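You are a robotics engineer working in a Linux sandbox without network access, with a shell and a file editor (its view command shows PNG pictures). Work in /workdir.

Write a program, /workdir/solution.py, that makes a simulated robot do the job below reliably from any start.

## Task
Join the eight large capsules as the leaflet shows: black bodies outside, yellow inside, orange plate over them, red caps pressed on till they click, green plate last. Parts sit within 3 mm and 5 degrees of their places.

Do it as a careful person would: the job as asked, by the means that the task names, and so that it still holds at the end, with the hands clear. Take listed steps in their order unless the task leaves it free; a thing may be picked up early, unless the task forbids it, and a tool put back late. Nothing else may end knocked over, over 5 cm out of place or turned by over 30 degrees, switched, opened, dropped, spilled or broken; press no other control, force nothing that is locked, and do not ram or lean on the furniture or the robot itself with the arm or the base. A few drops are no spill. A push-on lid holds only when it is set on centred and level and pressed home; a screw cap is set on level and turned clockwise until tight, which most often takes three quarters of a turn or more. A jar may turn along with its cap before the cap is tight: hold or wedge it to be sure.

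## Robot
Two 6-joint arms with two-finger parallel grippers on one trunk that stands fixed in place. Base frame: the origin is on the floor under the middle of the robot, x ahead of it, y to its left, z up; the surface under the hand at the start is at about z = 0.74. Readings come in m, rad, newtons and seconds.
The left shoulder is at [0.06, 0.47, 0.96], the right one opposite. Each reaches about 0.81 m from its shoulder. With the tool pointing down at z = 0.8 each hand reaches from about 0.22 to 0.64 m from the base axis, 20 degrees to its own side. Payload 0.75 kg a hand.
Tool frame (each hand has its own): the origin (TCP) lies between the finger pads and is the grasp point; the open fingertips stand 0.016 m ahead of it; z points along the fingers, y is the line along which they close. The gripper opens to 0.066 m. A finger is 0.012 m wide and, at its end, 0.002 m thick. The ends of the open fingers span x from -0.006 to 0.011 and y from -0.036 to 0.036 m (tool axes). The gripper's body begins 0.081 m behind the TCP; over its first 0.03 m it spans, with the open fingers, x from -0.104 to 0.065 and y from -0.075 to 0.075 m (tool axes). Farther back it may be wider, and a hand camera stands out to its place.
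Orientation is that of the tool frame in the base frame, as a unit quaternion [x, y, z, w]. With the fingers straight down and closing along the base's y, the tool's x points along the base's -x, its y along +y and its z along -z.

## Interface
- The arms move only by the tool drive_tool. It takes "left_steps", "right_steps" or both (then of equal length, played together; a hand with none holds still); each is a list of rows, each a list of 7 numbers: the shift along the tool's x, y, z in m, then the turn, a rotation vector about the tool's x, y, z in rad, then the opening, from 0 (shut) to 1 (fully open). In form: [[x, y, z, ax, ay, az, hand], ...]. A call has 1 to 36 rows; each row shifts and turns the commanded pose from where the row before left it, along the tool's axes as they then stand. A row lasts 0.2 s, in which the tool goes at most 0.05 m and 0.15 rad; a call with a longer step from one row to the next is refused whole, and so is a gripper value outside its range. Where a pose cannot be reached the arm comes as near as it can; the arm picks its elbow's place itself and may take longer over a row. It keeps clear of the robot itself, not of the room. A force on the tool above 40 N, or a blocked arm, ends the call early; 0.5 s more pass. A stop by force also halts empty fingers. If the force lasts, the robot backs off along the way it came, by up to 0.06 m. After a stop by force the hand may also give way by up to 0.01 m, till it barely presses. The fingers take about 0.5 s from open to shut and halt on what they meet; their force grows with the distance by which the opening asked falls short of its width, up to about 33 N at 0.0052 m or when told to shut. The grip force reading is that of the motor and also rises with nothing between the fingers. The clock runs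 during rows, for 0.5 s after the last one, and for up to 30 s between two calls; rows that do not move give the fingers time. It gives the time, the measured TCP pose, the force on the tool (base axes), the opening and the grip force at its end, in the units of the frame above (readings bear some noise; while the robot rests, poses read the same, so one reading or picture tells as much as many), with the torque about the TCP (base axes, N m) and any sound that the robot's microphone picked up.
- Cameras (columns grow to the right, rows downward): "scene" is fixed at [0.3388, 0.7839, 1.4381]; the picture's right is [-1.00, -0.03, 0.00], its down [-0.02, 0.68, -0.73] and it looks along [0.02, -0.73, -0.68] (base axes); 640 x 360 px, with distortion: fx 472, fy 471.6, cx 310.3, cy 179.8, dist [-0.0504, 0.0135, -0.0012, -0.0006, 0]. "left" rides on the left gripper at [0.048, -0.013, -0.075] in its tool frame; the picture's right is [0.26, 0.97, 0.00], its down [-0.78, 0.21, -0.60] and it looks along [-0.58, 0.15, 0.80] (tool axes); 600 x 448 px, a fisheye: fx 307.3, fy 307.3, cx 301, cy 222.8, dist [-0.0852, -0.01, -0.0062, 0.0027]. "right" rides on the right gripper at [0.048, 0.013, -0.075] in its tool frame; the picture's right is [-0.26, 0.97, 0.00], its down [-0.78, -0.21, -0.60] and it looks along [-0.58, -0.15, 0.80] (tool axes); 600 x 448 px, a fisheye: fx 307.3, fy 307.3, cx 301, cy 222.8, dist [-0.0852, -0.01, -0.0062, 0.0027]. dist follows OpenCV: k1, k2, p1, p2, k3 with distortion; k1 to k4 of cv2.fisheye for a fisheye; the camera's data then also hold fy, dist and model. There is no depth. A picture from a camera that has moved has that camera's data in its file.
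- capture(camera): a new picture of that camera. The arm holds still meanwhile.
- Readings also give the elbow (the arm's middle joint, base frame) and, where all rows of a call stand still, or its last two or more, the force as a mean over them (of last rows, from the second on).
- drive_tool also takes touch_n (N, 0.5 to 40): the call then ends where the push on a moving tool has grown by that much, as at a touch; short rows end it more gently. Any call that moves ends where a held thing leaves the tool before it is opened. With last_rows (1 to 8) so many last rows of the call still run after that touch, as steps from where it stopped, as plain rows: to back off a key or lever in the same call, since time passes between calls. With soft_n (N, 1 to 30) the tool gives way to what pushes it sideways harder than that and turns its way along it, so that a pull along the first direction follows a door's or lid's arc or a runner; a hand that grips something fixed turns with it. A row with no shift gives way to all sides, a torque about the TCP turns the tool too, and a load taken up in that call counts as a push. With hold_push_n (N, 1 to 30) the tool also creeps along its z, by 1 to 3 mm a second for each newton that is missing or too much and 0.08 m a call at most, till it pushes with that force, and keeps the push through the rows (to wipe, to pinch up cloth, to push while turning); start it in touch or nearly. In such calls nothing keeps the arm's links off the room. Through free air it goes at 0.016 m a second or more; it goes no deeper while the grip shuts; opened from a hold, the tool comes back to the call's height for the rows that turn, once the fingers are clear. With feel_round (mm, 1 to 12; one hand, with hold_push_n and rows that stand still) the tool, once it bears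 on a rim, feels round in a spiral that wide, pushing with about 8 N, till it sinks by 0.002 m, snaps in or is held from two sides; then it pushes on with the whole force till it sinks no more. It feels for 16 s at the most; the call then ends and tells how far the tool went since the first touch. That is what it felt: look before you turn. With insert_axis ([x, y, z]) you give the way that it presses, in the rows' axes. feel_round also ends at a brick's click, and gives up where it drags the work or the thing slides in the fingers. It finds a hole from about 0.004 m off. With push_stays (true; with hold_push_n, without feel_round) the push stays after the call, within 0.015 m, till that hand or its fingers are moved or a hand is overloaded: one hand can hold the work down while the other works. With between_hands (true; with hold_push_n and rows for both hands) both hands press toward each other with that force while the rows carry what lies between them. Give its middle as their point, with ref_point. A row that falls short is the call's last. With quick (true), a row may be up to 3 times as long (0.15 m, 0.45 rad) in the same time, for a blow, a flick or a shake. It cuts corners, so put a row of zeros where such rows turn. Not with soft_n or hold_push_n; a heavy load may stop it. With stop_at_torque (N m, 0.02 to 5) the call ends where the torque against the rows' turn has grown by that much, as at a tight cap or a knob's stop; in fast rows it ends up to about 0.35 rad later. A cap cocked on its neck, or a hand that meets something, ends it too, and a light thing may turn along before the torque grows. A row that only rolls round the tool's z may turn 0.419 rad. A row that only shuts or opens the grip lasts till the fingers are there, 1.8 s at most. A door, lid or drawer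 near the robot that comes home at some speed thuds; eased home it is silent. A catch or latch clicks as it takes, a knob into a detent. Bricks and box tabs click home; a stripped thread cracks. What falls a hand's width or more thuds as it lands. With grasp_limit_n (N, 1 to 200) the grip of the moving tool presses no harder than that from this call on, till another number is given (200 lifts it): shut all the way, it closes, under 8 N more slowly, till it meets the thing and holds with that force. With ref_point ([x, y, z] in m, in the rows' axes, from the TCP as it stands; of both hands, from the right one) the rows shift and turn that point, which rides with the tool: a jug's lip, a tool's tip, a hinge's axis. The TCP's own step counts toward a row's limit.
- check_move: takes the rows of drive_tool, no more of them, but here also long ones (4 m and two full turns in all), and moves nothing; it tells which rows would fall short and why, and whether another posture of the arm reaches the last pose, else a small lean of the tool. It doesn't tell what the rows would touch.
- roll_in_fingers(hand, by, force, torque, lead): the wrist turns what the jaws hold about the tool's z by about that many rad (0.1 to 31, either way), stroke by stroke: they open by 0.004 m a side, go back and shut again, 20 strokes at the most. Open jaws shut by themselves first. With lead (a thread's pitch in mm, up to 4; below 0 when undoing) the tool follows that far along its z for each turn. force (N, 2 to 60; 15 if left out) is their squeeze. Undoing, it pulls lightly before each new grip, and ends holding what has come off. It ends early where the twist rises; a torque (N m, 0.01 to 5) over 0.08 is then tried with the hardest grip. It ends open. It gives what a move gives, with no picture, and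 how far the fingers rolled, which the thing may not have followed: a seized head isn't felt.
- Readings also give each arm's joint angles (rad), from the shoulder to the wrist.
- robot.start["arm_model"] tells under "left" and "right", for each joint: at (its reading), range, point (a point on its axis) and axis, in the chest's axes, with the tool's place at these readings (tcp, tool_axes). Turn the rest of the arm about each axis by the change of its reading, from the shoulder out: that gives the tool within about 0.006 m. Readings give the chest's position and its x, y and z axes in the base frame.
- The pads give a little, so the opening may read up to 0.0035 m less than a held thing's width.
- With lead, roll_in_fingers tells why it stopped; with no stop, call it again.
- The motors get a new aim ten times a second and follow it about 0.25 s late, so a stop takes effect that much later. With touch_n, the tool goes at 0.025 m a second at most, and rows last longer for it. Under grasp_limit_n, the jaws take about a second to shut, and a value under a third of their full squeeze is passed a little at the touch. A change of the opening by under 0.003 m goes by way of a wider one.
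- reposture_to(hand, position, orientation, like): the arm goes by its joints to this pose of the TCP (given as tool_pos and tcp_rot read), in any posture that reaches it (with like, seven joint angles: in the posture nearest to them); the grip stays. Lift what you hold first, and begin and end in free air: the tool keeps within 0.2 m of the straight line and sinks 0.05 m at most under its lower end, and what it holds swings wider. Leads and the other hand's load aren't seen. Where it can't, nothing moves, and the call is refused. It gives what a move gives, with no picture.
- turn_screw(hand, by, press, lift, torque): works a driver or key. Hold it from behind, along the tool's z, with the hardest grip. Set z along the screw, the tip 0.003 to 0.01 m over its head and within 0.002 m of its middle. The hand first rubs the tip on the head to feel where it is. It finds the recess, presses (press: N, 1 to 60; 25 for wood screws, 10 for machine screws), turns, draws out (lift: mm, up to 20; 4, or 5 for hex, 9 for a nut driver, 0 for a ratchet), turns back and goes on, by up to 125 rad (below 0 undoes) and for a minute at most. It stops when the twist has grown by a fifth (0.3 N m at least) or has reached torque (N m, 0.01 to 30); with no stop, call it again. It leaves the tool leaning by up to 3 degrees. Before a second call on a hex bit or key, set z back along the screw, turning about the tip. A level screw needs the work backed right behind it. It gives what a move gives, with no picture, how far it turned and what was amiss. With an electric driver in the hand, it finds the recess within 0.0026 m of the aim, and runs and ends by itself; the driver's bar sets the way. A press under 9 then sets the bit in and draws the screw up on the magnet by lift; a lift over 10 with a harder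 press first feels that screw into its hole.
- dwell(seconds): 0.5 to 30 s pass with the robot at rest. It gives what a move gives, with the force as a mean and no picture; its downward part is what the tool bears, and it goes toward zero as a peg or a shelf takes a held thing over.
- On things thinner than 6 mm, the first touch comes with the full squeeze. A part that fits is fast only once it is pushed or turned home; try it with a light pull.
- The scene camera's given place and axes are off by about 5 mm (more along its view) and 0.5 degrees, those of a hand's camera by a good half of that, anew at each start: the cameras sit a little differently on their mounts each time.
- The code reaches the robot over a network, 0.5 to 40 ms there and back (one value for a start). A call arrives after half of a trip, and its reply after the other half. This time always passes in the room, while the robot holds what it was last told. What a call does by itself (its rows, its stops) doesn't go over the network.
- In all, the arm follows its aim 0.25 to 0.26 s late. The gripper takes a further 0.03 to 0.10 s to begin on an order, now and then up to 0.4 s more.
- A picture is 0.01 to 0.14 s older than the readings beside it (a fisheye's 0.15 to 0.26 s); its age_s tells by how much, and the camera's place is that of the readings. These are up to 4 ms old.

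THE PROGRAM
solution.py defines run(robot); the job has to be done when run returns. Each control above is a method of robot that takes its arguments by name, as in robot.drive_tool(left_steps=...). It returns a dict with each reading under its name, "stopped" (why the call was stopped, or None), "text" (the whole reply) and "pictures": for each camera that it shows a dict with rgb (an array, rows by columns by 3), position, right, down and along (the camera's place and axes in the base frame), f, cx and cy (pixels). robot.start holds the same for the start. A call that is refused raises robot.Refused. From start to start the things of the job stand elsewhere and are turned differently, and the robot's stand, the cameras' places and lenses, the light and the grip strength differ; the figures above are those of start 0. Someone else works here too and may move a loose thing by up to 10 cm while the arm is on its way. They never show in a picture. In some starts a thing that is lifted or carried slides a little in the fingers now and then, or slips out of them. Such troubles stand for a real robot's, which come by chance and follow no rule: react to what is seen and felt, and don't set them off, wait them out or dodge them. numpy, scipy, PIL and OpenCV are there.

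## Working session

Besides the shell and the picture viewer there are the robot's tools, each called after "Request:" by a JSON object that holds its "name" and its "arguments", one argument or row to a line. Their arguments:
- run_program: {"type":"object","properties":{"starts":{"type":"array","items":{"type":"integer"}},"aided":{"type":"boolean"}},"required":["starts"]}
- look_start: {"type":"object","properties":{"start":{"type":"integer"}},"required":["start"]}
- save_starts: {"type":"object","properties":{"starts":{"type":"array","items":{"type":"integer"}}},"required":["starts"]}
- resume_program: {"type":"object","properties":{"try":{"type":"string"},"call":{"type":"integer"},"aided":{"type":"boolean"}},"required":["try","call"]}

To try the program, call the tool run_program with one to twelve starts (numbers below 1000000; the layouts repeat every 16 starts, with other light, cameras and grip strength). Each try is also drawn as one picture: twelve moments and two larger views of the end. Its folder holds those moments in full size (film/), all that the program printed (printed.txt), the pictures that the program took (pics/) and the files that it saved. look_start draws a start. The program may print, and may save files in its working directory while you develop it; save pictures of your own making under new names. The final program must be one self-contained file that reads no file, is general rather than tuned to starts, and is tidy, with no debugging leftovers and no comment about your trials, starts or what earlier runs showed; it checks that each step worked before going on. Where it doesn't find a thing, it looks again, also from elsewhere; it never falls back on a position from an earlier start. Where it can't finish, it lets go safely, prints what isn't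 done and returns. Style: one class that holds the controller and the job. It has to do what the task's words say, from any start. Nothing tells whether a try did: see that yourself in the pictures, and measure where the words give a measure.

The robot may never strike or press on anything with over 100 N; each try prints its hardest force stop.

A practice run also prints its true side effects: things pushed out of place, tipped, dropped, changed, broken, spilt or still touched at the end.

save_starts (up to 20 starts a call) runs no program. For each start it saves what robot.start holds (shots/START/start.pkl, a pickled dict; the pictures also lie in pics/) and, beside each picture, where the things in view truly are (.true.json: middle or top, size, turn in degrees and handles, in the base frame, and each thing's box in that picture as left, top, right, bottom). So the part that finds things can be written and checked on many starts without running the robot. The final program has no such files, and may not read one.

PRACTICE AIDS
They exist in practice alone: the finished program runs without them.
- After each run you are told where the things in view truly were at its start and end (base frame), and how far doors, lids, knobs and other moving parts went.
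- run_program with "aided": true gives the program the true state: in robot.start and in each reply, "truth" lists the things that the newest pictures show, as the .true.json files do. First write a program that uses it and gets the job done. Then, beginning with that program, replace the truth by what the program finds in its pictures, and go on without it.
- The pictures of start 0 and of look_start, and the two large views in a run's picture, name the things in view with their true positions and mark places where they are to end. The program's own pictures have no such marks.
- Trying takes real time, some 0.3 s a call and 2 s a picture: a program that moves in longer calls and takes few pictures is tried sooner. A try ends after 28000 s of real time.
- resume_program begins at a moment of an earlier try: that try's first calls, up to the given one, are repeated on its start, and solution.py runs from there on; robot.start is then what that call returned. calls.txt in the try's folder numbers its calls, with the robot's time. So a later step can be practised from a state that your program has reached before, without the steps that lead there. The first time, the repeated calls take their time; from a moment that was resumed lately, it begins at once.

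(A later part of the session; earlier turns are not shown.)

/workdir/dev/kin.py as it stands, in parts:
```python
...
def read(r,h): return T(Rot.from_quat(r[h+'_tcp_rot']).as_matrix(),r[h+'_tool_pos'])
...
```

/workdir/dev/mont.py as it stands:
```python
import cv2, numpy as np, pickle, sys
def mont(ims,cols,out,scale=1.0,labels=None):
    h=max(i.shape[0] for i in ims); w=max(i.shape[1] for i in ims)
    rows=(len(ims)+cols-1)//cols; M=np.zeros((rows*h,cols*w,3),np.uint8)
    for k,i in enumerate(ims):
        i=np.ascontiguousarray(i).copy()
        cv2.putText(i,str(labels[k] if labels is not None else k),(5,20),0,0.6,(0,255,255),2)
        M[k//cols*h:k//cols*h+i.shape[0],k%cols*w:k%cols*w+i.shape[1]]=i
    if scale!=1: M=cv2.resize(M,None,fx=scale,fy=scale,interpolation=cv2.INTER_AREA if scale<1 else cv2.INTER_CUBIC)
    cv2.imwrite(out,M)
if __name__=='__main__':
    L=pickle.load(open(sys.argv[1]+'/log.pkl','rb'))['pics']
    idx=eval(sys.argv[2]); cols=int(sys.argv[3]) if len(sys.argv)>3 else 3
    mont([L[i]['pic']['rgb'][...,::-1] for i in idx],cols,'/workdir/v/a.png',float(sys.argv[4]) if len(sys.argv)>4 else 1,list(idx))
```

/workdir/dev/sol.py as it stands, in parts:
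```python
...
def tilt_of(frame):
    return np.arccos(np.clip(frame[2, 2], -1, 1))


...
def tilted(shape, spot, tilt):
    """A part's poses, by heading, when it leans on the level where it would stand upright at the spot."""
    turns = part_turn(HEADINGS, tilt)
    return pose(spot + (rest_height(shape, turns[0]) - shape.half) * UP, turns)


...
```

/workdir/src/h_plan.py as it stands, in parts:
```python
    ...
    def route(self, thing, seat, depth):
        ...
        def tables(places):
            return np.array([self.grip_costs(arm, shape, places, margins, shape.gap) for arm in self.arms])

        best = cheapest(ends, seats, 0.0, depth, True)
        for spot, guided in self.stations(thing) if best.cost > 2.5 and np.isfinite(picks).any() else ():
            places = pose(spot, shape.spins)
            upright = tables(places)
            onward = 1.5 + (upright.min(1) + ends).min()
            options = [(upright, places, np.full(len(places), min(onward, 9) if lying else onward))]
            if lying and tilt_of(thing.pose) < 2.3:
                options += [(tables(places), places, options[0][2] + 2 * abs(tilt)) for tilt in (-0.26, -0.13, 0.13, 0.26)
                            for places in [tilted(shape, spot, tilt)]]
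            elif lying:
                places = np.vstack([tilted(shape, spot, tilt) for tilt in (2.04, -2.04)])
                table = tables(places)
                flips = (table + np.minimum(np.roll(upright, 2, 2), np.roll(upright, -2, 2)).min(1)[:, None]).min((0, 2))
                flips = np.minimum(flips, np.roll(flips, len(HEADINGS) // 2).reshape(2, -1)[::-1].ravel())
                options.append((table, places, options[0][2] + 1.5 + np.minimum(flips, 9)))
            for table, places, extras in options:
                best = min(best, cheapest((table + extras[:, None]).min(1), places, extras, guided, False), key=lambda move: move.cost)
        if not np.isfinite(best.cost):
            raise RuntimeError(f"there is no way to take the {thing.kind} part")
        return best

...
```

```bash
cd /workdir && cat src/j_handle.py src/k_job.py; cat dev/plan_test.py; cat dev/build.py
```

```text
    # ------------------------------------------------------------------------------------------ handling

    def pick(self, thing, move):
        arm, shape = move.arm, thing.shape
        thing.pose = move.start
        self.use(arm)
        self.travel(arm, self.above(arm, thing.pose @ inverse(move.grip)), shape.gap)
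        self.confirm(arm, thing)
        if thing.kind in PLATES:
            self.line(arm, shifted(thing.pose, (0.008 + 2 * shape.half) * UP) @ inverse(move.grip))
            self.settle(arm, shifted(thing.pose, (0.008 + 2 * shape.half) * UP) @ inverse(move.grip), PAD[None], 0.001)
        self.line(arm, thing.pose @ inverse(move.grip))
        self.confirm(arm, thing)
        self.settle(arm, thing.pose @ inverse(move.grip), PAD[None], 0.001)
        self.grip(arm, 2 * shape.radius + 0.004)
        self.grip(arm, 0, 3)
        self.forget(thing)
        arm.held, arm.in_hand = thing, inverse(self.tool(arm)) @ thing.pose
        arm.in_hand[1, 3] = 0
        self.check_grip(arm)
        self.rise(arm)

    def check_grip(self, arm):
        """Makes sure that the fingers are as far apart as the held thing is wide."""
        thing, gap = arm.held, self.reply[arm.side + "_finger_gap"]
        if gap < 2 * thing.shape.radius - 0.005:
            arm.held = None
            raise RuntimeError(f"the {thing.kind} part is not in the {arm.side} hand")

    def measure_hold(self, arm):
        """Measures anew how the held thing sits between the fingers."""
        self.check_grip(arm)
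        picture = self.look(arm)
        thing = self.carried(arm)[0]
        if thing.kind in PLATES:
            self.fit_plate(picture, thing, [0.001, 0.003, 0.003, 0.05, 0.02, 0.02])
        else:
            spread = np.diag([0.0025, 0.0004, 0.0015, 0.01, 0.03, 0.001])
            found = fit(picture, inverse(picture.camera) @ thing.pose, solid_outline(thing.kind), spread, blurs=(6, 4, 2, 1.2, 0.8, 0.6))
            thing.found = found
            if found.share > 0.15:
                thing.pose = thing.pose @ twist(found.step)
        arm.in_hand = inverse(self.tool(arm)) @ thing.pose

    def lower(self, arm, place, beyond):
        """Lowers the held thing to its place, or that far beyond, till it clicks or bears on something.

        Gives the height that is left.
        """
        def height():
            return self.carried(arm)[0].pose[2, 3] - place[2, 3]

        clicks, aim = self.clicks, height()
        while aim > -beyond and self.clicks == clicks:
            aim = max(aim - (0.004 if aim > 0.004 else 0.002), -beyond)
            self.line(arm, shifted(place, aim * UP) @ inverse(arm.in_hand), stride=0.004, learn=0, ease=False)
            self.check_grip(arm)
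            push = self.reply[arm.side + "_wrist_force"][2]
            if push > (20 if aim < 0 else 9) or height() - max(aim, 0) > 0.009:
                break
        return height()

    def put(self, arm, move):
        """Sets the held thing down at the best of the move's places and lets go; a cap on its seat has to click."""
        self.measure_hold(arm)
        thing, shape = arm.held, arm.held.shape
        costs = self.pose_costs(arm, move.places @ inverse(arm.in_hand), self.margins(), release_gap(shape)) + move.extras
        if not np.isfinite(costs.min()):
            raise RuntimeError(f"the {thing.kind} part sits badly in the hand")
        place, pressed, clicks = move.places[costs.argmin()], move.final and shape is CAP, self.clicks
        self.travel(arm, self.above(arm, place @ inverse(arm.in_hand)))
        for nudge in NUDGES:
            entry = shifted(place, np.r_[nudge, move.depth + 0.005])
            self.measure_hold(arm)
            self.line(arm, entry @ inverse(arm.in_hand))
            self.measure_hold(arm)
            self.settle(arm, entry @ inverse(arm.in_hand), apply(arm.in_hand, shape.tips), 0.0006 if move.depth else 0.002)
            left = self.lower(arm, shifted(place, np.r_[nudge, 0]), 0.01 if pressed else 0)
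            if self.clicks > clicks if pressed else left < max(0.5 * move.depth, 0.004):
                break
            self.line(arm, shifted(self.tool(arm), max(move.depth + 0.005 - left, 0.003) * UP))
        else:
            raise RuntimeError(f"the {thing.kind} part does not go into its place")
        self.let_go(arm, place)
        return thing

    def let_go(self, arm, place):
        thing = arm.held
        self.drive(arm, [arm.joints])
        self.grip(arm, release_gap(thing.shape), 3)
        arm.held, thing.pose, thing.doubt = None, place, 9.0
        self.things.append(thing)
        self.rise(arm)

    def set_aside(self, arm):
        """Puts what the hand holds down at a station if it can, else straight below."""
        thing = arm.held
        try:
            stations = self.stations(thing)
            if stations:
                places = np.vstack([pose(spot, thing.shape.spins) for spot, _ in stations])
                self.put(arm, SimpleNamespace(places=places, extras=0.0, depth=stations[0][1], final=False))
        except RuntimeError as trouble:
            print("setback:", trouble)
        if arm.held:
            self.rise(arm)
            room = clearance(widened(self.heights(), 0.002), self.tool(arm), self.carried_points(arm))
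            self.line(arm, shifted(self.tool(arm), (0.002 - room) * UP))
            self.let_go(arm, self.carried(arm)[0].pose)

    def recover(self):
        """Empties the working hand and takes it up into free air."""
        for arm in (arm for arm in self.arms if arm.side == self.working):
            try:
                if arm.held:
                    self.check_grip(arm)
            except RuntimeError as trouble:
                print("setback:", trouble)
            if not arm.held and arm.opening == 0:
                self.grip(arm, 0.02)
            self.rise(arm)
            if arm.held:
                self.set_aside(arm)

    # ------------------------------------------------------------------------------------------ the steps

    def is_seated(self, picture, thing, seat):
        """Whether a picture shows a thing at its seat."""
        if thing.kind in PLATES:
            thing.pose = pose(seat, thing.pose[:3, :3])
            seen = self.fit_plate(picture, thing, [0.001, 0.001, 0.008, 0.04, 0.04, 0.01])
            return seen and np.abs(apply(thing.pose, thing.shape.tips)[:, 2] + thing.shape.half - seat[2]).max() < 0.0025
        score, frame = matched(picture, thing.kind, pose(seat), 8)
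        thing.score = score
        return score > 0.4 and np.linalg.norm(frame[:3, 3] - seat) < 0.003

    def check_parts(self, kinds):
        """Looks at the seated parts of these kinds; a step whose part shows in neither of two views is to do again."""
        doubtful = [k for k in self.seated if STEPS[k][0] in kinds]
        for variety in (0, 1, 1):
            if doubtful:
                middle = np.mean([STEPS[k][1] for k in doubtful], 0)
                picture = self.view(self.nearest_arm(middle), middle, 0.17, variety)
                doubtful = [k for k in doubtful if not self.is_seated(picture, self.seated[k], STEPS[k][1])]
        for k in doubtful:
            self.forget(self.seated.pop(k))
        if doubtful:
            raise RuntimeError("a part is missing from its seat")

    def do_step(self, index):
        """Brings one thing to its seat, by as many moves as that takes."""
        kind, seat, depth = STEPS[index]
        if kind in PLATES:
            self.check_parts(("yellow", "black") if kind == "orange" else ("red",))
        if not any(thing.tries < 3 for thing in self.loose(kind)):
            self.survey(0.5, kind)
        if not self.loose(kind):
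            raise RuntimeError(f"no loose {kind} part is in sight")
        thing = min(self.loose(kind), key=lambda thing: thing.tries + np.linalg.norm(thing.pose[:3, 3] - seat))
        thing.tries += 1
        racked = False
        for _ in range(6):
            thing = thing if racked else self.inspect(thing)
            move = self.route(thing, seat, depth)
            self.pick(thing, move)
            self.put(move.arm, move)
            racked = thing.shape is BODY
            if move.final:
                thing.seated = True
                if not (self.is_seated(self.look(move.arm), thing, seat)
                        or self.is_seated(self.view(self.nearest_arm(seat), seat, 0.17), thing, seat)):
                    thing.seated = False
                    raise RuntimeError(f"the {kind} part is not in its seat")
                self.seated[index] = thing
                return
        raise RuntimeError(f"the {kind} part gets no nearer to its seat")

    def run(self):
        setbacks = 0
        self.begin()
        while len(self.seated) < len(STEPS) and setbacks < 12:
            try:
                self.do_step(min(set(range(len(STEPS))) - set(self.seated)))
                setbacks = 0
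            except RuntimeError as trouble:
                print("setback:", trouble)
                setbacks += 1
                self.recover()
        for arm in self.arms:
            self.park(arm)
        left = [f"{kind} at {seat[:2]}" for k, (kind, seat, _) in enumerate(STEPS) if k not in self.seated]
        print("not done: " + ", ".join(left) if left else "done")


def run(robot):
    CapsuleJob(robot).run()
from off import *
import json
from multiprocessing import Pool
OS={0:(.47,.01),3:(.47,.01),6:(.47,.01),1:(.52,.11),2:(.52,-.04),4:(.52,-.04),9:(.52,-.04),5:(.57,.11),7:(.47,-.09),11:(.47,-.09),8:(.52,.06),10:(.52,.06),12:(.52,.06),13:(.52,-.09),14:(.57,.01),15:(.52,.01)}
KIND={'large charcoal capsule body':'black','large turmeric capsule body':'yellow','large red cap':'red','large middle plate':'orange','large capping plate':'green'}
CC=pickle.load(open('/workdir/dev/pics.pkl','rb'))
def world(n):
    job=CapsuleJob(Fake(n)); O=np.r_[OS[n],0]; job.base=inverse(pose(O)); job.ground=job.surroundings()
    ts=[t for c in ('scene','left','right') for t in json.load(open(f'/workdir/shots/{n}/pics/000_{c}.true.json'))['things']]
    ts+=[t for l in CC if l['tag']=='005' and l['run'].endswith('start%d'%n) for t in l['truth'] or []]
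    for t in ts:
        k=KIND[t['name']]; c=t['centre']-O
        if any(np.linalg.norm(c-o.pose[:3,3])<0.004 for o in job.things): continue
        if k in PARTS: job.add_thing(k,pose(c,part_turn(np.radians(t['yaw']),np.radians(t['tilt']))),0.1)
        else: job.add_thing(k,pose(c if t['tilt']<2 else c+0.004*UP,spin(2,np.radians(t['yaw']+90))),0.1)
    return job
def test(n):
    job=world(n); out=f'{n} {OS[n]} ';t0=time.time()
    for kind,seat,depth in STEPS:
        c=sorted(job.loose(kind),key=lambda t:np.linalg.norm(t.pose[:3,3]-seat))
        if not c: out+='- '; continue
        th=c[0]; out+=kind[0]+('' if tilt_of(th.pose)<.1 else '(%d)'%np.degrees(tilt_of(th.pose)))
        for _ in range(5):
            try: m=job.route(th,seat,depth)
            except RuntimeError: out+='FAIL%s'%(th.pose[:3,3]*1e3).round(); job.forget(th); break
            job.working=m.arm.side
            cs=job.pose_costs(m.arm,m.places@inverse(m.grip),job.margins(th),release_gap(th.shape))+m.extras; th.pose=m.places[cs.argmin()]
            out+=m.arm.side[0].upper()+'%.1f'%m.cost
            if th.kind=='red' and tilt_of(th.pose)<.5 and tilt_of(th.pose)>.05: out+='~%d'%np.degrees(tilt_of(th.pose)); th.pose=pose(th.pose[:3,3]-(rest_height(CAP,th.pose[:3,:3])-CAP.half)*UP)
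            if m.final: break
        th.seated=True; out+=' '
    return out+' %ds'%(time.time()-t0)
if __name__=='__main__':
    with Pool(2) as p:
        for o in p.imap(test,eval(sys.argv[1])): print(o,flush=True)
import glob
def build(out='/workdir/dev/sol.py'):
    open(out,'w').write(''.join(open(f).read() for f in sorted(glob.glob('/workdir/src/*.py'))))
build()
```

```bash
cd /workdir && cat src/b_vision.py src/e_parts.py
```

```text
# ---------------------------------------------------------------------------------------------- pictures

# An edge's kind says how (light, warmth, greenness) change from its outside to its inside, scaled to about 1.
WOOD, WALL, GREEN, TINT, SHADE, ORANGE = range(6)
SIGNATURES = np.array([[0, 2, 0], [1.7, 0, 0], [0, 0, 2.5], [0, 2.9, 0], [3.3, 0, 0], [0, 1, 0]], np.float32)
EITHER_WAY = np.array([False, False, False, True, True, False])


def prepare(raw):
    """A picture with its lens, its colour features and the mask of what the fingers leave free."""
    turn = Rotation.from_matrix(np.array([raw["right"], raw["down"], raw["along"]]).T).as_matrix()
    colour = cv2.GaussianBlur(raw["rgb"].astype(np.float32), (0, 0), 0.8)
    red, green, blue = np.moveaxis(np.log(colour + 15), -1, 0)
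    features = np.dstack([np.log(colour.mean(2) + 15), red - blue, green - (red + blue) / 2])
    free = np.ones(colour.shape[:2], np.uint8)
    fisheye = raw.get("model") == "fisheye"
    if fisheye:
        dark = ((colour.max(2) < 85) & (np.abs(features[..., 2]) < 0.15)).astype(np.uint8)
        labels = cv2.connectedComponents(cv2.morphologyEx(dark, cv2.MORPH_OPEN, np.ones((3, 3))))[1]
        from_border = np.isin(labels, np.r_[labels[-1], labels[:, 0], labels[:, -1]]) & (labels > 0)
        free = 1 - cv2.dilate(from_border.astype(np.uint8), np.ones((7, 7)))
    free[:3] = free[-3:] = free[:, :3] = free[:, -3:] = 0
    return SimpleNamespace(colour=colour, features=features, free=free > 0, fisheye=fisheye,
                           focal=np.array([raw["f"], raw.get("fy", raw["f"])]),
                           centre=np.array([raw["cx"], raw["cy"]]), lens=np.array(raw["dist"]),
                           camera=pose(raw["position"], turn))


def project(picture, points):
    """Pixels of points given in the camera's frame."""
    k, side = picture.lens, points[..., :2]
    if picture.fisheye:
        radius = np.linalg.norm(side, axis=-1) + 1e-12
        angle = np.minimum(np.arctan2(radius, points[..., 2]), 1.45)
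        flat = side * (angle * np.polyval(np.r_[k[::-1], 1], angle ** 2) / radius)[..., None]
    else:
        flat = side / np.maximum(points[..., 2:], 1e-3)
        square = (flat ** 2).sum(-1, keepdims=True)
        skew = k[[3, 2]]
        flat = flat * (np.polyval([k[4], k[1], k[0], 1], square) + 2 * (flat @ skew)[..., None]) + skew * square
    return picture.centre + picture.focal * flat


def pixels_of(picture, points):
    return project(picture, apply(inverse(picture.camera), points))


def on_level(picture, pixels, height):
    """Where the pixels' rays meet a level plane."""
    flat = ((np.reshape(pixels, (-1, 1, 2)) - picture.centre) / picture.focal).astype(float)
    undo = cv2.fisheye.undistortPoints if picture.fisheye else cv2.undistortPoints
    flat = undo(flat, np.eye(3), picture.lens)[:, 0]
    rays = np.c_[flat, np.ones(len(flat))] @ picture.camera[:3, :3].T
    return picture.camera[:3, 3] + rays * (height - picture.camera[2, 3]) / np.minimum(rays[:, 2:], -1e-3)


def sample(image, pixels):
    pixels = np.atleast_3d(pixels[None] if pixels.ndim == 2 else pixels).astype(np.float32)
    return cv2.remap(image, pixels[..., 0], pixels[..., 1], cv2.INTER_LINEAR, borderMode=cv2.BORDER_REPLICATE)


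def lookup(image, pixels):
    rows, columns = image.shape[:2]
    return image[np.clip(np.rint(pixels[..., 1]), 0, rows - 1).astype(int),
                 np.clip(np.rint(pixels[..., 0]), 0, columns - 1).astype(int)]


def pixel_slopes(picture, view, points, pivot):
    """How the points' pixels move with a twist of their object about the pivot."""
    seen = apply(view, points)
    by_shift = np.stack([project(picture, seen + 1e-5 * axis) for axis in view[:3, :3].T], -1)
    by_shift = (by_shift - project(picture, seen)[..., None]) / 1e-5
    return np.concatenate([by_shift, np.cross((points - pivot)[:, None], by_shift)], -1)


def edge_normals(picture, view, points, along, outward):
    """Pixels of edge points and the edges' outward normals in the picture."""
    pixels = project(picture, apply(view, points))
    run = project(picture, apply(view, points + 1e-4 * along)) - pixels
    out = project(picture, apply(view, points + 1e-4 * outward)) - pixels
    normals = unit(run[:, ::-1] * [1, -1])
    return pixels, normals * np.sign((normals * out).sum(1))[:, None]


def rim_outline(edges):
    """The outline of level rims; rows of edges are point, outward direction and kind."""
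    def outline(picture, view):
        points, outward = edges[:, :3], edges[:, 3:6]
        pixels, normals = edge_normals(picture, view, points, np.cross(UP, outward), outward)
        facing = (unit(inverse(view)[:3, 3] - points) * outward).sum(1)
        keep = (unit(apply(view, points))[:, 2] > 0.45) & (np.abs(facing - 0.14) > 0.06) & lookup(picture.free, pixels)
        kinds = np.where(facing > 0.14, WALL, edges[:, 6]).astype(int)[keep]

        def contrast(lines):
            values = (sample(picture.features, lines) * SIGNATURES[kinds][:, None]).sum(2)
            drop = values[:, :-4] - values[:, 4:]
            return np.where(EITHER_WAY[kinds][:, None], np.abs(drop), drop) * lookup(picture.free, lines[:, 2:-2])
        return SimpleNamespace(points=points[keep], pixels=pixels[keep], normals=normals[keep], kinds=kinds,
                               contrast=contrast)
    return outline


def trace(picture, edges, reach):
    """Offsets and strengths of the fitting edges along each normal."""
    steps = np.arange(-reach - 2, reach + 3)
    lines = edges.pixels[:, None] + steps[:, None] * edges.normals[:, None]
    contrast, colour = edges.contrast(lines), sample(picture.colour, lines)
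    slope = np.linalg.norm(colour[:, 2:] - colour[:, :-2], axis=2)
    before, here, after = slope[:, :-2], slope[:, 1:-1], slope[:, 2:]
    offsets = steps[2:-2] + 0.5 * (before - after) / np.minimum(before - 2 * here + after, -1e-6)
    peaks = (here >= before) & (here > after) & (contrast > 0.25)
    return np.where(peaks, offsets, 0), np.where(peaks, np.minimum(contrast, 1), 0)


def fit(picture, view, outline, spread, pivot=np.zeros(3), guess=None, blurs=(3, 2, 1.2, 0.8, 0.6, 0.6), noise=2.0):
    """Moves an object by twist(spread @ z) till its outline lies on the picture's edges; z is a unit normal a priori.

    view is the object's pose in the camera's frame. Gives the step, z, its information and how much was matched.
    """
    z = np.zeros(spread.shape[1]) if guess is None else guess.copy()
    prior = np.eye(len(z))
    information, weights = prior, np.zeros(1)
    for blur in blurs:
        motion = twist(spread @ z, pivot)
        edges = outline(picture, view @ motion)
        if len(edges.points) < 6:
            weights = np.zeros(1)
            break
        slopes = pixel_slopes(picture, view, apply(motion, edges.points), apply(motion, pivot))
        slopes = np.einsum("ni,nik->nk", edges.normals, slopes) @ spread
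        offsets, strengths = trace(picture, edges, int(2.5 * blur + 2))
        change, rows = np.zeros(len(z)), np.arange(len(offsets))
        for _ in range(3):
            support = strengths / (1 + ((offsets - (slopes @ change)[:, None]) / blur) ** 2) ** 2
            best = support.argmax(1)
            weights = support[rows, best]
            weighted = slopes.T * weights / noise ** 2
            information = weighted @ slopes + prior
            change = np.linalg.solve(information, weighted @ offsets[rows, best] - z)
        z += change
    return SimpleNamespace(step=spread @ z, z=z, information=information, score=weights.sum(), share=weights.mean())


def search(picture, view, outline, spread, pivot=np.zeros(3), tries=4000):
    """Like fit, for level rims that may lie far from where they are expected."""
    edges, random = outline(picture, view), np.random.default_rng(0)
    chosen = random.permutation(len(edges.points))[:400]
    slopes = (pixel_slopes(picture, view, edges.points[chosen], pivot) @ spread).astype(np.float32)
    if len(chosen) < 12 or np.linalg.norm(slopes, axis=(1, 2)).mean() < 3:
        return fit(picture, view, outline, spread, pivot)
    small = cv2.resize(picture.features, None, fx=0.5, fy=0.5, interpolation=cv2.INTER_AREA)
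    across, down = cv2.Sobel(small, -1, 1, 0) / 4, cv2.Sobel(small, -1, 0, 1) / 4
    bins = np.rint(np.arctan2(*edges.normals[chosen].T[::-1]) * 6 / np.pi).astype(int) % 12
    keys, which = np.unique(edges.kinds[chosen] * 12 + bins, return_inverse=True)
    maps = []
    for kind, angle in zip(keys // 12, keys % 12 * np.pi / 6):
        x, y = across @ SIGNATURES[kind], down @ SIGNATURES[kind]
        drop, skew = -x * np.cos(angle) - y * np.sin(angle), np.abs(y * np.cos(angle) - x * np.sin(angle))
        drop = np.clip((np.abs(drop) if EITHER_WAY[kind] else drop) - skew, 0, 0.7) * picture.free[::2, ::2]
        maps.append(cv2.GaussianBlur(cv2.dilate(drop.astype(np.float32), np.ones((2, 2))), (0, 0), 1))
    maps, pixels = np.array(maps), edges.pixels[chosen, :, None].astype(np.float32)

    def ranked(guesses):
        at = ((pixels + slopes @ guesses.T.astype(np.float32)) / 2 + 0.5).astype(int)
        hits = maps[which[:, None], at[:, 1].clip(0, maps.shape[1] - 1), at[:, 0].clip(0, maps.shape[2] - 1)]
        return guesses[np.argsort(0.3 * (guesses ** 2).sum(1) - hits.sum(0))]

    guesses = ranked(random.normal(size=(tries, spread.shape[1])))
    for scatter in (0.3, 0.15, 0.08):
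        near = np.repeat(guesses[:30], 40, 0)
        guesses = ranked(np.vstack([guesses[:30], near + scatter * random.normal(size=near.shape)]))
    distinct = [np.zeros(spread.shape[1])]
    for guess in guesses[:200]:
        if len(distinct) < 5 and all(np.abs(slopes @ (guess - other)).mean() > 3 for other in distinct):
            distinct.append(guess)
    return max((fit(picture, view, outline, spread, pivot, guess) for guess in distinct),
               key=lambda found: found.score - 0.3 * found.z @ found.z)


def finger_corners(gap):
    """Each finger's tip, the outer corner and the heel beside it, and the ends of its back and its underside."""
    corners = np.array([[8.48, 0, 15.12], [8.48, 2.36, 15.12], [-1.21, 0, 15.14], [14.64, 15.09, -15], [-21.1, 5.49, -40]])
    corners = corners / 1e3 + [0, gap / 2, 0]
    return np.array([corners, corners * [1, -1, 1]])


def finger_outline(gap):
    """The straight edges of both fingertips that a hand camera sees against the table."""
    rows = [np.r_[start + (end - start) * t, end - start, start + (end - start) * t - finger.mean(0)]
            for finger in finger_corners(gap)
            for (start, end), count in ((finger[[1, 3]], 14), (finger[[0, 2]], 7), (finger[[2, 4]], 16))
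            for t in np.linspace(0.12, 0.88, count)]
    points, along, outward = np.hsplit(np.array(rows), 3)

    def outline(picture, view):
        def contrast(lines):
            light = sample(picture.features, lines)[..., 0]
            return (light[:, 4:] - light[:, :-4]) * 2 * (light[:, :-4] < 4.85)
        pixels, normals = edge_normals(picture, view, points, unit(along), unit(outward))
        return SimpleNamespace(points=points, pixels=pixels, normals=normals, contrast=contrast)
    return outline


def patches(mask, least):
    """The pixels of each connected patch of a mask."""
    count, labels, stats, _ = cv2.connectedComponentsWithStats(mask.astype(np.uint8))
    return [np.argwhere(labels == k)[:, ::-1] for k in range(1, count) if stats[k, cv2.CC_STAT_AREA] >= least]


# ---------------------------------------------------------------------------------------------- finding parts

BOARD_SPOTS = np.array([(x, y, BOARD) for x in np.arange(-0.18, 0.12, 0.01) for y in np.arange(-0.3, 0.3, 0.01)])
BOARD_SPOTS = BOARD_SPOTS[height_at(widened(fixture_heights(), 0.02), BOARD_SPOTS) < BOARD + 0.001]
DARK_HOLES = np.vstack([np.c_[RACK_HOLES, [RACK_TOP - 0.003] * 8], np.c_[HOLES, [BASE_TOP - 0.003] * 8]])
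TABLE_GRID = np.dstack(np.meshgrid(np.arange(-0.28, 0.3, 0.004), np.arange(-0.58, 0.58, 0.004), 0.766, indexing="ij"))


def ramp(values, middle, width):
    return np.clip((values - middle) / width + 0.5, 0, 1)


def in_view(picture, points):
    ahead = unit(apply(inverse(picture.camera), points))[..., 2] > 0.55
    return ahead & lookup(picture.free, pixels_of(picture, points))


def in_sight(picture, points, heights):
    """Which points show in a picture steeply enough, with nothing of the height map before them."""
    sight = picture.camera[:3, 3] - points
    between = points + sight * np.linspace(0.03, 0.4, 8)[:, None, None]
    return in_view(picture, points) & (unit(sight)[:, 2] > 0.55) & (height_at(heights, between) < between[..., 2]).all(0)


def board_colour(picture, known):
    """The colour features of the white board, or the known ones where too little of it shows."""
    seen = BOARD_SPOTS[in_view(picture, BOARD_SPOTS)]
    return np.median(lookup(picture.features, pixels_of(picture, seen)), 0) if len(seen) > 60 else known


def colour_maps(picture, white):
    """How much each pixel looks like each kind of thing, given the features of the white board."""
    light, warmth, green = np.moveaxis(picture.features - white.astype(np.float32), -1, 0)
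    red_green, green_blue = warmth / 2 - green, warmth / 2 + green
    tests = {"red": [ramp(-green, 0.2, 0.2)],
             "yellow": [ramp(green_blue, 0.54, 0.2), ramp(-red_green, -0.56, 0.12), ramp(red_green, 0.05, 0.1)],
             "black": [ramp(-light, 0.8, 0.4), ramp(-np.abs(red_green - 0.03), -0.22, 0.1),
                       ramp(-np.abs(green_blue - 0.03), -0.25, 0.1)],
             "orange": [ramp(red_green, 0.45, 0.2), ramp(green, -0.1, 0.1), ramp(green_blue, 0.3, 0.2)],
             "green": [ramp(green, 0.16, 0.12), ramp(-red_green, 0.15, 0.1)]}
    tests["hollow"] = tests["red"] + [ramp(white[0] + white[2] - np.log(picture.colour[..., 1] + 15), 1.8, 0.3)]
    return {kind: np.minimum.reduce(maps) for kind, maps in tests.items()}


def contour(pixels):
    return cv2.convexHull(np.asarray(pixels, np.float32))[:, 0]


def silhouette(picture, frame, points):
    return contour(pixels_of(picture, apply(frame, points)))


def covered(shape, polygons, margin=0):
    """The mask of the pixels in convex polygons and within a margin round them."""
    mask = np.zeros(shape[:2], np.uint8)
    for polygon in polygons:
        polygon = np.rint(polygon.clip(-2000, 2000) * 16).astype(np.int32)
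        cv2.fillConvexPoly(mask, polygon, 1, shift=4)
        cv2.polylines(mask, [np.r_[polygon, polygon[:1]]], False, 1, 2 * margin + 1, shift=4)
    return mask > 0


def solid_outline(kind, count=48):
    """The outline of a body or cap against whatever is neither of its colour nor as dark as the fingers."""
    hull = SHAPES[kind].hull

    def outline(picture, view):
        pixels = project(picture, apply(view, hull))
        ring = cv2.convexHull(pixels.astype(np.float32), returnPoints=False)[:, 0]
        ring = np.r_[ring, ring[0]]
        way = np.r_[0, np.cumsum(np.linalg.norm(np.diff(pixels[ring], axis=0), axis=1))]
        marks = (np.arange(count) + 0.5) / count * way[-1]
        along = np.array([np.interp(marks, way, column) for column in np.c_[hull[ring], pixels[ring]].T]).T
        points, pixels = along[:, :3], along[:, 3:]
        normals = unit((np.roll(pixels, 1, 0) - np.roll(pixels, -1, 0))[:, ::-1] * [1, -1])
        normals *= np.sign((normals * (pixels - pixels.mean(0))).sum())

        def contrast(lines):
            own, dark = sample(picture.maps[kind], lines), sample(picture.maps["black"], lines)
            return own[:, :-4] - np.maximum(own, dark)[:, 4:]
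        return SimpleNamespace(points=points, pixels=pixels, normals=normals, contrast=contrast)
    return outline


def part_turn(heading, tilt):
    """A part's axes when its top leans toward the heading."""
    return spin(2, heading) @ spin(1, tilt)


def tilt_of(frame):
    return np.arccos(np.clip(frame[2, 2], -1, 1))


def matched(picture, kind, frame, reach):
    """How much of a part's colour lies where it would show, in discs of its width, and where it fits best.

    Its sides count for little where they are seen at a slant, for there they mirror the table.
    """
    shape, eye = SHAPES[kind], apply(inverse(frame), picture.camera[:3, 3])
    pixels = pixels_of(picture, apply(frame, shape.hull))
    facing = (unit(eye - shape.hull) * shape.normals).sum(1)
    low = np.floor(pixels.min(0)) - 1
    size = (np.ceil(pixels.max(0)) - low + 2).astype(int)
    if size.max() > 250 or (facing > 0.4).sum() < 3:
        return -1.0, frame

    def tally(name, polygon, price):
        stencil = cv2.resize(covered(3 * size[::-1], [(polygon - low) * 3 + 1]).astype(np.float32), size, interpolation=cv2.INTER_AREA)
        window = np.dstack(np.meshgrid(*(start + np.arange(-reach, length + reach) for start, length in zip(low, size))))
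        return cv2.matchTemplate((lookup(picture.maps[name], window) - np.float32(price)) * lookup(picture.free, window), stencil, cv2.TM_CCORR)

    scores = 1.2 * tally(kind, contour(pixels), 0.2) + 0.8 * tally(kind, contour(pixels[facing > 0.4]), 0.95)
    if shape.mouth is not None:
        scores -= tally("hollow", contour(pixels), 0)
        if facing[0] > 0.1:
            scores += 2.5 * tally("hollow", silhouette(picture, frame, shape.mouth), 0.1)
    near = np.maximum(scores - scores.max() + 0.02 * abs(scores.max()) + 1e-3, 0)
    shift = (np.indices(near.shape)[::-1] * near).sum((1, 2)) / near.sum() - reach
    place = on_level(picture, pixels_of(picture, frame[:3, 3]) + shift, frame[2, 3])[0]
    return scores.max() / (np.pi * (picture.focal[0] * shape.radius / np.linalg.norm(eye)) ** 2), pose(place, frame[:3, :3])


def rest_height(shape, turn):
    return -(shape.hull @ turn[2]).min()


def tilted(shape, spot, tilt):
    """A part's poses, by heading, when it leans on the level where it would stand upright at the spot."""
    turns = part_turn(HEADINGS, tilt)
    return pose(spot + (rest_height(shape, turns[0]) - shape.half) * UP, turns)


def resting(picture, kind, pixel, level, tilt, heading, reach):
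    """A part that rests on a level at this tilt and heading, matched near a pixel."""
    turn = part_turn(heading, tilt)
    place = on_level(picture, pixel, level + rest_height(SHAPES[kind], turn))[0]
    score, frame = matched(picture, kind, pose(place, turn), reach)
    return SimpleNamespace(kind=kind, pose=frame, heading=heading, score=score, lead=0.0)


def best_rest(picture, kind, pixel, level, reach):
    """The likeliest of the ways a part may rest, with its lead over the one whose top points elsewhere."""
    found = []
    for tilt in SHAPES[kind].tilts:
        def rated(heading):
            return resting(picture, kind, pixel, level, tilt, heading, reach)
        options = [rated(heading) for heading in np.arange(12 if 0 < tilt < np.pi else 1) * np.pi / 6]
        first = max(options, key=lambda option: option.score)
        for option in [first] + [other for other in options if np.cos(other.heading - first.heading) < -0.99]:
            for step in (0.26, 0.13, 0.06) if len(options) > 1 else ():
                option = max(option, rated(option.heading - step), rated(option.heading + step), key=lambda one: one.score)
            found.append(option)
    found[0].score += 0.35 * (SHAPES[kind] is BODY)
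    best = max(found, key=lambda option: option.score)
    best.lead = best.score - max(other.score for other in found if other.pose[:3, 2] @ best.pose[:3, 2] < 0.6)
    return best


def surround(picture, pixels):
    """Pixels a little outside a patch."""
    spokes = ring_edges([(0, 0)], 0, 1, 0, count=24)[:, :2]
    return pixels[(pixels @ spokes.T).argmax(0)] + 3.5 * spokes


def sightings(picture, kind, floor, ground):
    """The parts of a kind in a picture; how they rest is told only for those seen closely from above."""
    shape, holes, light = SHAPES[kind], pixels_of(picture, DARK_HOLES), picture.features[..., 0]
    mask = cv2.morphologyEx((picture.maps[kind] > 0.5).astype(np.uint8), cv2.MORPH_OPEN, np.ones((3, 3)))
    for pixels in patches(mask, 20):
        middle, ring = pixels.mean(0), surround(picture, pixels)
        spot = on_level(picture, middle, BOARD + shape.half)
        sight, level = picture.camera[:3, 3] - spot[0], float(height_at(floor, spot[0]))
        distance = np.linalg.norm(sight)
        size = picture.focal[0] * shape.radius / distance
        if not (1.8 < len(pixels) / size ** 2 < 16 and level > 0 and in_sight(picture, spot, ground)[0]):
            continue
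        if kind == "black" and (np.linalg.norm(holes - middle, axis=1).min() < size
                                or np.percentile(lookup(light, ring), 40) - np.median(lookup(light, pixels)) < 0.42):
            continue
        close = distance < 0.2 and sight[2] > 0.88 * distance and lookup(picture.free, ring).all()
        reach = int(size * 1.2) + 1
        seen = best_rest(picture, kind, middle, level, reach) if close else resting(picture, kind, middle, level, 0, 0, reach)
        seen.doubt = distance * (0.3 + np.arccos(sight[2] / distance)) + (not close)
        if seen.score > 0.45:
            yield seen


def best_box(evidence):
    """The level pose of the plate-sized box on the table grid that holds the most evidence, and how full it is."""
    best = (-1.0, None)
    for heading in np.arange(36) * np.pi / 36:
        stencil = covered((53, 53), [corners((0, 0), PLATE_HALF, heading)[:, ::-1] / 0.004 + 26]).astype(np.float32)
        sums = cv2.filter2D(evidence, -1, stencil / stencil.sum(), borderType=cv2.BORDER_CONSTANT)
        if sums.max() > best[0]:
            best = sums.max(), pose(TABLE_GRID.reshape(-1, 3)[sums.argmax()], spin(2, heading))
    return best
```

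```bash
cd /workdir; cat dev/off.py; sed -n 1,80p dev/exp.py
```

```text
import build, pickle, glob, time, sys
from sol import *
from mont import mont
np.set_printoptions(suppress=True,linewidth=200,precision=1)
class Fake:
    def __init__(s,n): s.start=pickle.load(open(f'/workdir/shots/{n%16}/start.pkl','rb'))
    def capture(s,camera): return dict(pictures={camera:s.cur['pic']})
def load(d):
    n=int(d.split('start')[-1]); D=pickle.load(open(d+'/log.pkl','rb')); rb=Fake(n); job=CapsuleJob(rb)
    def at(l):
        rb.cur=l; job.reply=l['r']
        for a in job.arms: job.note_joints(a)
    return D,job,at
def replay(d,verbose=False):
    D,job,at=load(d); L=D['pics']; at(L[0]); sp=job.take_picture('scene'); assert job.place_fixture(sp,0.008); out=[]
    if verbose: print(d[-8:],'O err',(inverse(job.base)[:3,3]-D['O'])*1e3,'yaw',round(job.base[1,0]*57.3,1),int(sp.found.score),round(sp.found.share,2))
    for arm in job.arms:
        ls=[l for l in L if l['cam']==arm.side]; sh=[]
        for l,g in zip(ls,(1,.5,.22)):
            arm.opening=round(l['r'][arm.side+'_finger_gap']/0.066/0.02)*0.02; sh.append(job.measure_mount(arm,prepare(l['pic'])))
        inn=[];sc=[]
        for l in ls[4::-1]+ls[5:]:
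            at(l); p=job.look(arm); inn.append(p.found.step); sc.append(int(p.found.score)*(1 if p.placed else -1)); p.l=l; p.arm=arm; p.O=D['O']; p.tool=job.tool(arm); out.append(p)
        inn=np.array(inn)
        if verbose: print('  ',arm.side[0],np.array(sh)*100,'mount',arm.mount[:3,3]*1e3,'dq',np.degrees(arm.errors[:6]),'sh',arm.errors[6:9]*1e3,'tool',arm.errors[9:15]*1e3,'\n      inn',np.linalg.norm(inn[:,:3],axis=1)*1e3,sc)
    return out,sp
if __name__=='__main__':
    t=time.time()
    for d in sorted(glob.glob('/workdir/runs/005_start*')): replay(d,True)
    print(time.time()-t)
import sys; sys.path.insert(0,'/workdir/dev')
from sol import *
import sol, pickle, json, os, re, time, copy
np.set_printoptions(suppress=True,linewidth=200,precision=1)
OS={0:(.47,.01),3:(.47,.01),6:(.47,.01),1:(.52,.11),2:(.52,-.04),4:(.52,-.04),9:(.52,-.04),5:(.57,.11),7:(.47,-.09),11:(.47,-.09),8:(.52,.06),10:(.52,.06),12:(.52,.06),13:(.52,-.09),14:(.57,.01),15:(.52,.01)}
KIND={'large charcoal capsule body':'black','large turmeric capsule body':'yellow','large red cap':'red','large middle plate':'orange','large capping plate':'green'}
class Spy:
    def __init__(s,robot): s.robot=robot; s.start=robot.start; s.n=0; s.truth=None; s.raw=None
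    def __getattr__(s,name):
        def f(**k):
            r=getattr(s.robot,name)(**k); s.n+=1
            if name=='capture': s.raw=r['pictures'][k['camera']]; s.truth=r.get('truth')
            extra=[l for l in r['text'].split('\n') if not re.match(r'(time|left|right|chest|truth)',l)] if name!='capture' else []
            if extra: print('   #%d'%s.n,extra)
            return r
        return f
def hull(shape): return np.vstack([ring_edges([(0,0)],z,r,0)[:,:3] for z,r in shape.profile])
class Exp(CapsuleJob):
    def __init__(s,robot,state=None):
        if state: s.robot=Spy(robot); s.reply=robot.start; s.restore(state)
        else: super().__init__(Spy(robot))
        s.n=int(re.search(r'start(\d+)',os.getcwd()).group(1))%16; s.O=np.r_[OS[s.n],0]; s.log=[]
    def look(s,arm,least=12,tag=''):
        p=super().look(arm,least)
        s.log.append(dict(tag=tag,raw=s.robot.raw,camera=p.camera,tool=s.tool(arm),side=arm.side,truth=s.robot.truth,gap=s.reply[arm.side+'_finger_gap'],O=s.O,call=s.robot.n,in_hand=getattr(arm,'in_hand',None) if arm.held else None,kind=arm.held and arm.held.kind))
        return p
    def true_near(s,p,kinds):
        c=[t for t in s.robot.truth if KIND.get(t['name']) in kinds]
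        if not c: return None
        t=min(c,key=lambda t:np.linalg.norm(t['centre']-s.O-p)); return (t['centre']-s.O-p)*1e3,t['tilt'],t['yaw']
    def load_truth(s):
        ts={tuple(t['centre']):t for c in ('scene','left','right') for t in json.load(open(f'/workdir/shots/{s.n}/pics/000_{c}.true.json'))['things']}
        ts.update({tuple(t['centre']):t for t in s.robot.truth or []})
        for t in ts.values():
            k=KIND[t['name']]; c=t['centre']-s.O
            if any(np.linalg.norm(c-o.pose[:3,3])<0.004 for o in s.things): continue
            if k in SHAPES: s.things.append(SimpleNamespace(kind=k,pose=pose(c),hull=hull(SHAPES[k]),shape=SHAPES[k],done=False,tilt=t['tilt']))
            else:
                h=t['size'][2]/2; e=box_edges((0,0),0,PLATE_HALF,0)[:,:3]
                s.things.append(SimpleNamespace(kind=k,pose=pose(c,spin(2,np.radians(t['yaw']+90))),hull=np.vstack([e+h*UP,e-h*UP]),done=False,half=h))
        print(len(s.things),'things')
    def begin(s):
        for arm in s.arms[::-1]: s.park(arm)
        assert s.place_fixture(s.take_picture('scene'),0.008); s.ground=s.surroundings(); s.load_truth()
    def calibrate(s,arm):
        sg=np.sign(arm.shoulder[1])
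        for (x,y),g in (((-0.06,0.08),0.066),((-0.06,0.22),0.033),((0.02,0.15),0.066)):
            s.travel(arm,s.vantage(arm,np.array([x,sg*y,BOARD]),0.28),g/FULL_GAP)
            s.measure_mount(arm,s.take_picture(arm.side)); p=s.look(arm,tag='survey'); print('cal',int(p.found.score),p.found.step*1e3)
    def save(s,name='log'): pickle.dump(s.log,open(name+'.pkl','wb'))
    def checkpoint(s,name):
        pickle.dump({k:v for k,v in s.__dict__.items() if k not in ('robot','log','reply')},open(name+'.state','wb')); print('CHECKPOINT',name,'call',s.robot.n)
    def restore(s,path): s.__dict__.update(pickle.load(open(path,'rb')))
    def err(s,arm,tool): return (apply(s.tool(arm),PAD)-apply(tool,PAD))*1e3
    def plan(s,part,target,gap):
        H=s.heights(part); best=None; hold=part.shape.hold*UP
        for arm in s.arms:
            a=s.pad_costs(arm,part.pose[:3,3]+hold,H,gap); b=s.pad_costs(arm,target+hold,H,2*part.shape.radius+0.006)
            c=a.min(0)+b.min(0)+3*np.minimum((PITCHES+0.5)**2,0.35); j=c.argmin()
            if best is None or c[j]<best[0]: best=c[j],arm,HAND_TURNS[a[:,j].argmin(),j],HAND_TURNS[b[:,j].argmin(),j],PITCHES[j]
        return best
    def use(s,arm):
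        if getattr(s,'active',None) not in (None,arm.side): s.park([a for a in s.arms if a is not arm][0])
        s.active=arm.side
        if not getattr(arm,'ready',False): s.calibrate(arm); arm.ready=True
    def pick(s,arm,part,R,gap):
        G=pose(part.pose[:3,3]+part.shape.hold*UP-R@PAD,R); n=s.robot.n
        s.travel(arm,shifted(G,HOVER*UP),gap/FULL_GAP); p=s.look(arm,tag='hover'); e0=s.err(arm,shifted(G,HOVER*UP))
        s.line(arm,G); e1=s.err(arm,G); s.settle(arm,G,0.0008); s.grip(arm,gap); s.look(arm,tag='around')
        d=2*part.shape.radius
        for g in (d+0.004,): s.grip(arm,g)
        w=s.grip(arm,0,3); s.look(arm,tag='gripped'); arm.in_hand=inverse(s.tool(arm))@part.pose; arm.held=part
        print(' pick',part.kind,'sc',int(p.found.score),'hover',e0,'down',e1,'final',s.err(arm,G),'gap',w,'F',s.reply[arm.side+'_gripper_force'],s.true_near(part.pose[:3,3],[part.kind]),s.robot.n-n)
        s.line(arm,shifted(G,HOVER*UP)); s.look(arm,tag='lifted')
        return G
    def fit_plate(s,p,kind,pose0,spread):
        edges=ORANGE_EDGES if kind=='orange' else plate_edges(0.0065,GREEN,0.0087,0.00445)
        f=search(p,inverse(p.camera)@pose0,rim_outline(edges),np.diag(spread))
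        return pose0@twist(f.step),f
    def show(s,T): return np.r_[T[:3,3]*1e3,np.degrees(vector_of(T[:3,:3]))]
```

```bash
cd /workdir && python - <<'E'
import re
p='src/h_plan.py'; s=open(p).read()
old=s[s.index("            options = [(upright, places, np.full"):s.index("            for table, places, extras in options:")]
new='''            onward = min(onward, 9) if lying else onward
            options = [(upright, places, np.full(len(places), onward))]
            if lying and tilt_of(thing.pose) < 2.3:
                options += [(tables(places), places, options[0][2] + 2 * abs(tilt)) for tilt in (-0.26, -0.13, 0.13, 0.26)
                            for places in [tilted(shape, spot, tilt)]]
            elif lying:
                places = np.vstack([tilted(shape, spot, tilt) for tilt in (2.04, -2.04)])
                table, leaning = tables(places), np.minimum(np.roll(upright, 2, 2), np.roll(upright, -2, 2))
                flips = (table + leaning.min(1)[:, None]).min((0, 2)).reshape(2, -1)
                flips = np.minimum(flips, np.roll(flips[::-1], len(HEADINGS) // 2, 1)).ravel()
                options.append((table, places, onward + 1.5 + np.minimum(flips, 9)))
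'''
s=s.replace(old,new); open(p,'w').write(s)
E
cd dev && time python plan_test.py "range(16)"
```

```text
0 (0.47, 0.01) yL0.4 yL0.1 yL0.1 yL0.1 bL0.3 bL0.2 bL0.3 bL0.1 oL1.1 rL2.9 rL1.4 rL1.0 rR1.7 rR1.0 rR1.2 - - gR0.2  1s
1 (0.52, 0.11) yL0.4 yL0.1 yL0.1 yL0.1 bL0.2 bL0.1 bL0.1 bL0.1 oL1.1 rL1.0 rR2.9L1.3 rL1.0 rL1.1 rR1.9 rR2.9L1.3 - - gR3.6L0.4  2s
2 (0.52, -0.04) yR0.4 yL0.6 yR0.4 yL0.4 bR0.6 bL0.4 bR0.4 bL0.4 oR1.5 rR1.0 rR1.0 rR1.1 rR1.6 rR1.0 rR1.1 - - gR0.2  1s
3 (0.47, 0.01) yL0.8 yL0.1 yR1.1 yL0.4 bL0.1 bL0.2 bL0.3 bL0.1 oL1.1 rR3.6 rR1.1 rR1.1 r(117)FAIL[ 169. -117.  749.] rR1.0 r(180)R6.6R2.5 - - gR1.1  9s
4 (0.52, -0.04) yR0.4 yR3.8 yR0.1 yL0.4 bR0.4 bL0.4 bR0.4 bL0.4 oR1.5 rFAIL[ 97.  11. 762.] rR1.1 rR1.1 rR1.2 rR1.0 rR1.1 - - gR0.2  1s
5 (0.57, 0.11) yL0.4 yL0.1 yL0.1 yL0.1 bL0.6 bL0.1 bL0.2 bL0.1 oL1.3 rL1.7 rFAIL[124.  53. 762.] rL1.1 rL1.0 rR2.4 rR2.2L0.9 r(117)FAIL[-131. -372.  749.] - gFAIL[  90. -213.  770.]  3s
6 (0.47, 0.01) yR1.0 yL0.4 yL0.1 yL0.1 bL0.3 bL0.2 bL0.3 bL0.1 oL1.1 rR1.3 rR1.0 rR1.2 rR1.3 rR1.0 rR1.1 - - gR0.1  1s
7 (0.47, -0.09) yR0.4 yR0.1 yR0.1 yR0.1 bL2.0R0.4 bL0.4 bL1.7R0.4 bL0.5 oR1.4 rR1.0 rR1.0 rR1.1 rR1.3 rR1.0 rR1.1 - - gR0.2  2s
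8 (0.52, 0.06) yL0.4 yL0.1 yL0.1 yL0.1 bL0.3 bL0.2 bL0.3 bL0.1 oL1.1 rL1.7 rL1.0 rR2.9L1.3 rR3.0L1.4 rR2.1 rR1.2 - - gR2.0  2s
9 (0.52, -0.04) yR0.9 yL0.5 yR0.4 yL0.4 bR0.4 bL0.4 bL2.0R0.7 bL0.4 oR1.5 rL9.0R1.4 rR1.1 rR1.0 rR1.2 rR2.5 rR1.3 - - gR0.2  2s
10 (0.52, 0.06) yL1.0 yL0.1 yL0.1 yL0.1 bL0.3 bL0.1 bL0.3 bL0.1 oL1.1 rFAIL[ 74. -20. 762.] rL1.0 rL1.1 rL2.6 rR1.3 rR1.2 - - gR2.0  1s
11 (0.47, -0.09) yR0.8 yL0.7 yR0.4 yL0.5 bL1.7R0.4 bL0.4 bL1.7R0.4 bL0.5 oR1.4 rR1.0 rR1.0 rR1.0 rR1.0 rR1.0 r(153)R13.6FAIL[  68. -364.  749.] - - gR0.8  7s
12 (0.52, 0.06) yL0.4 yL0.1 yL0.1 yL0.1 bL0.3 bL0.1 bL0.3 bL0.1 oL1.1 rL1.1 rR2.0 r(153)L7.2L4.1~7L1.0 rR4.3L1.4 rR1.3 rR1.2 - - gFAIL[102. -37. 758.]  6s
13 (0.52, -0.09) yR0.4 yL2.4 yR0.4 yL0.9 bL1.7R0.4 bL1.0 b(89)L4.2R0.4 bL0.7 oR1.4 rR1.1 rL8.9R1.3 rR1.0 rR1.0 rR1.0 r(153)R7.1R2.5 - - gR1.1  7s
14 (0.57, 0.01) yL1.1 yL0.3 yL0.4 yL0.2 bFAIL[103. -61. 769.] bL0.3 bL2.9 bL0.1 oL4.5 rR10.3 rR1.9 rR2.9L1.6 rR3.7L2.0 rR1.3 rR1.4 - - gR3.9L2.6  2s
15 (0.52, 0.01) yL0.4 yL0.1 yL0.1 yL0.1 bL1.5 bL0.1 bR0.4 bL0.4 oL1.5 rR7.1 rR1.1 rR1.5 rR2.6L1.4 rR1.3 rR1.1 - - gR0.7  2s
real	0m30.442s
user	0m56.011s
sys	0m2.620s
```

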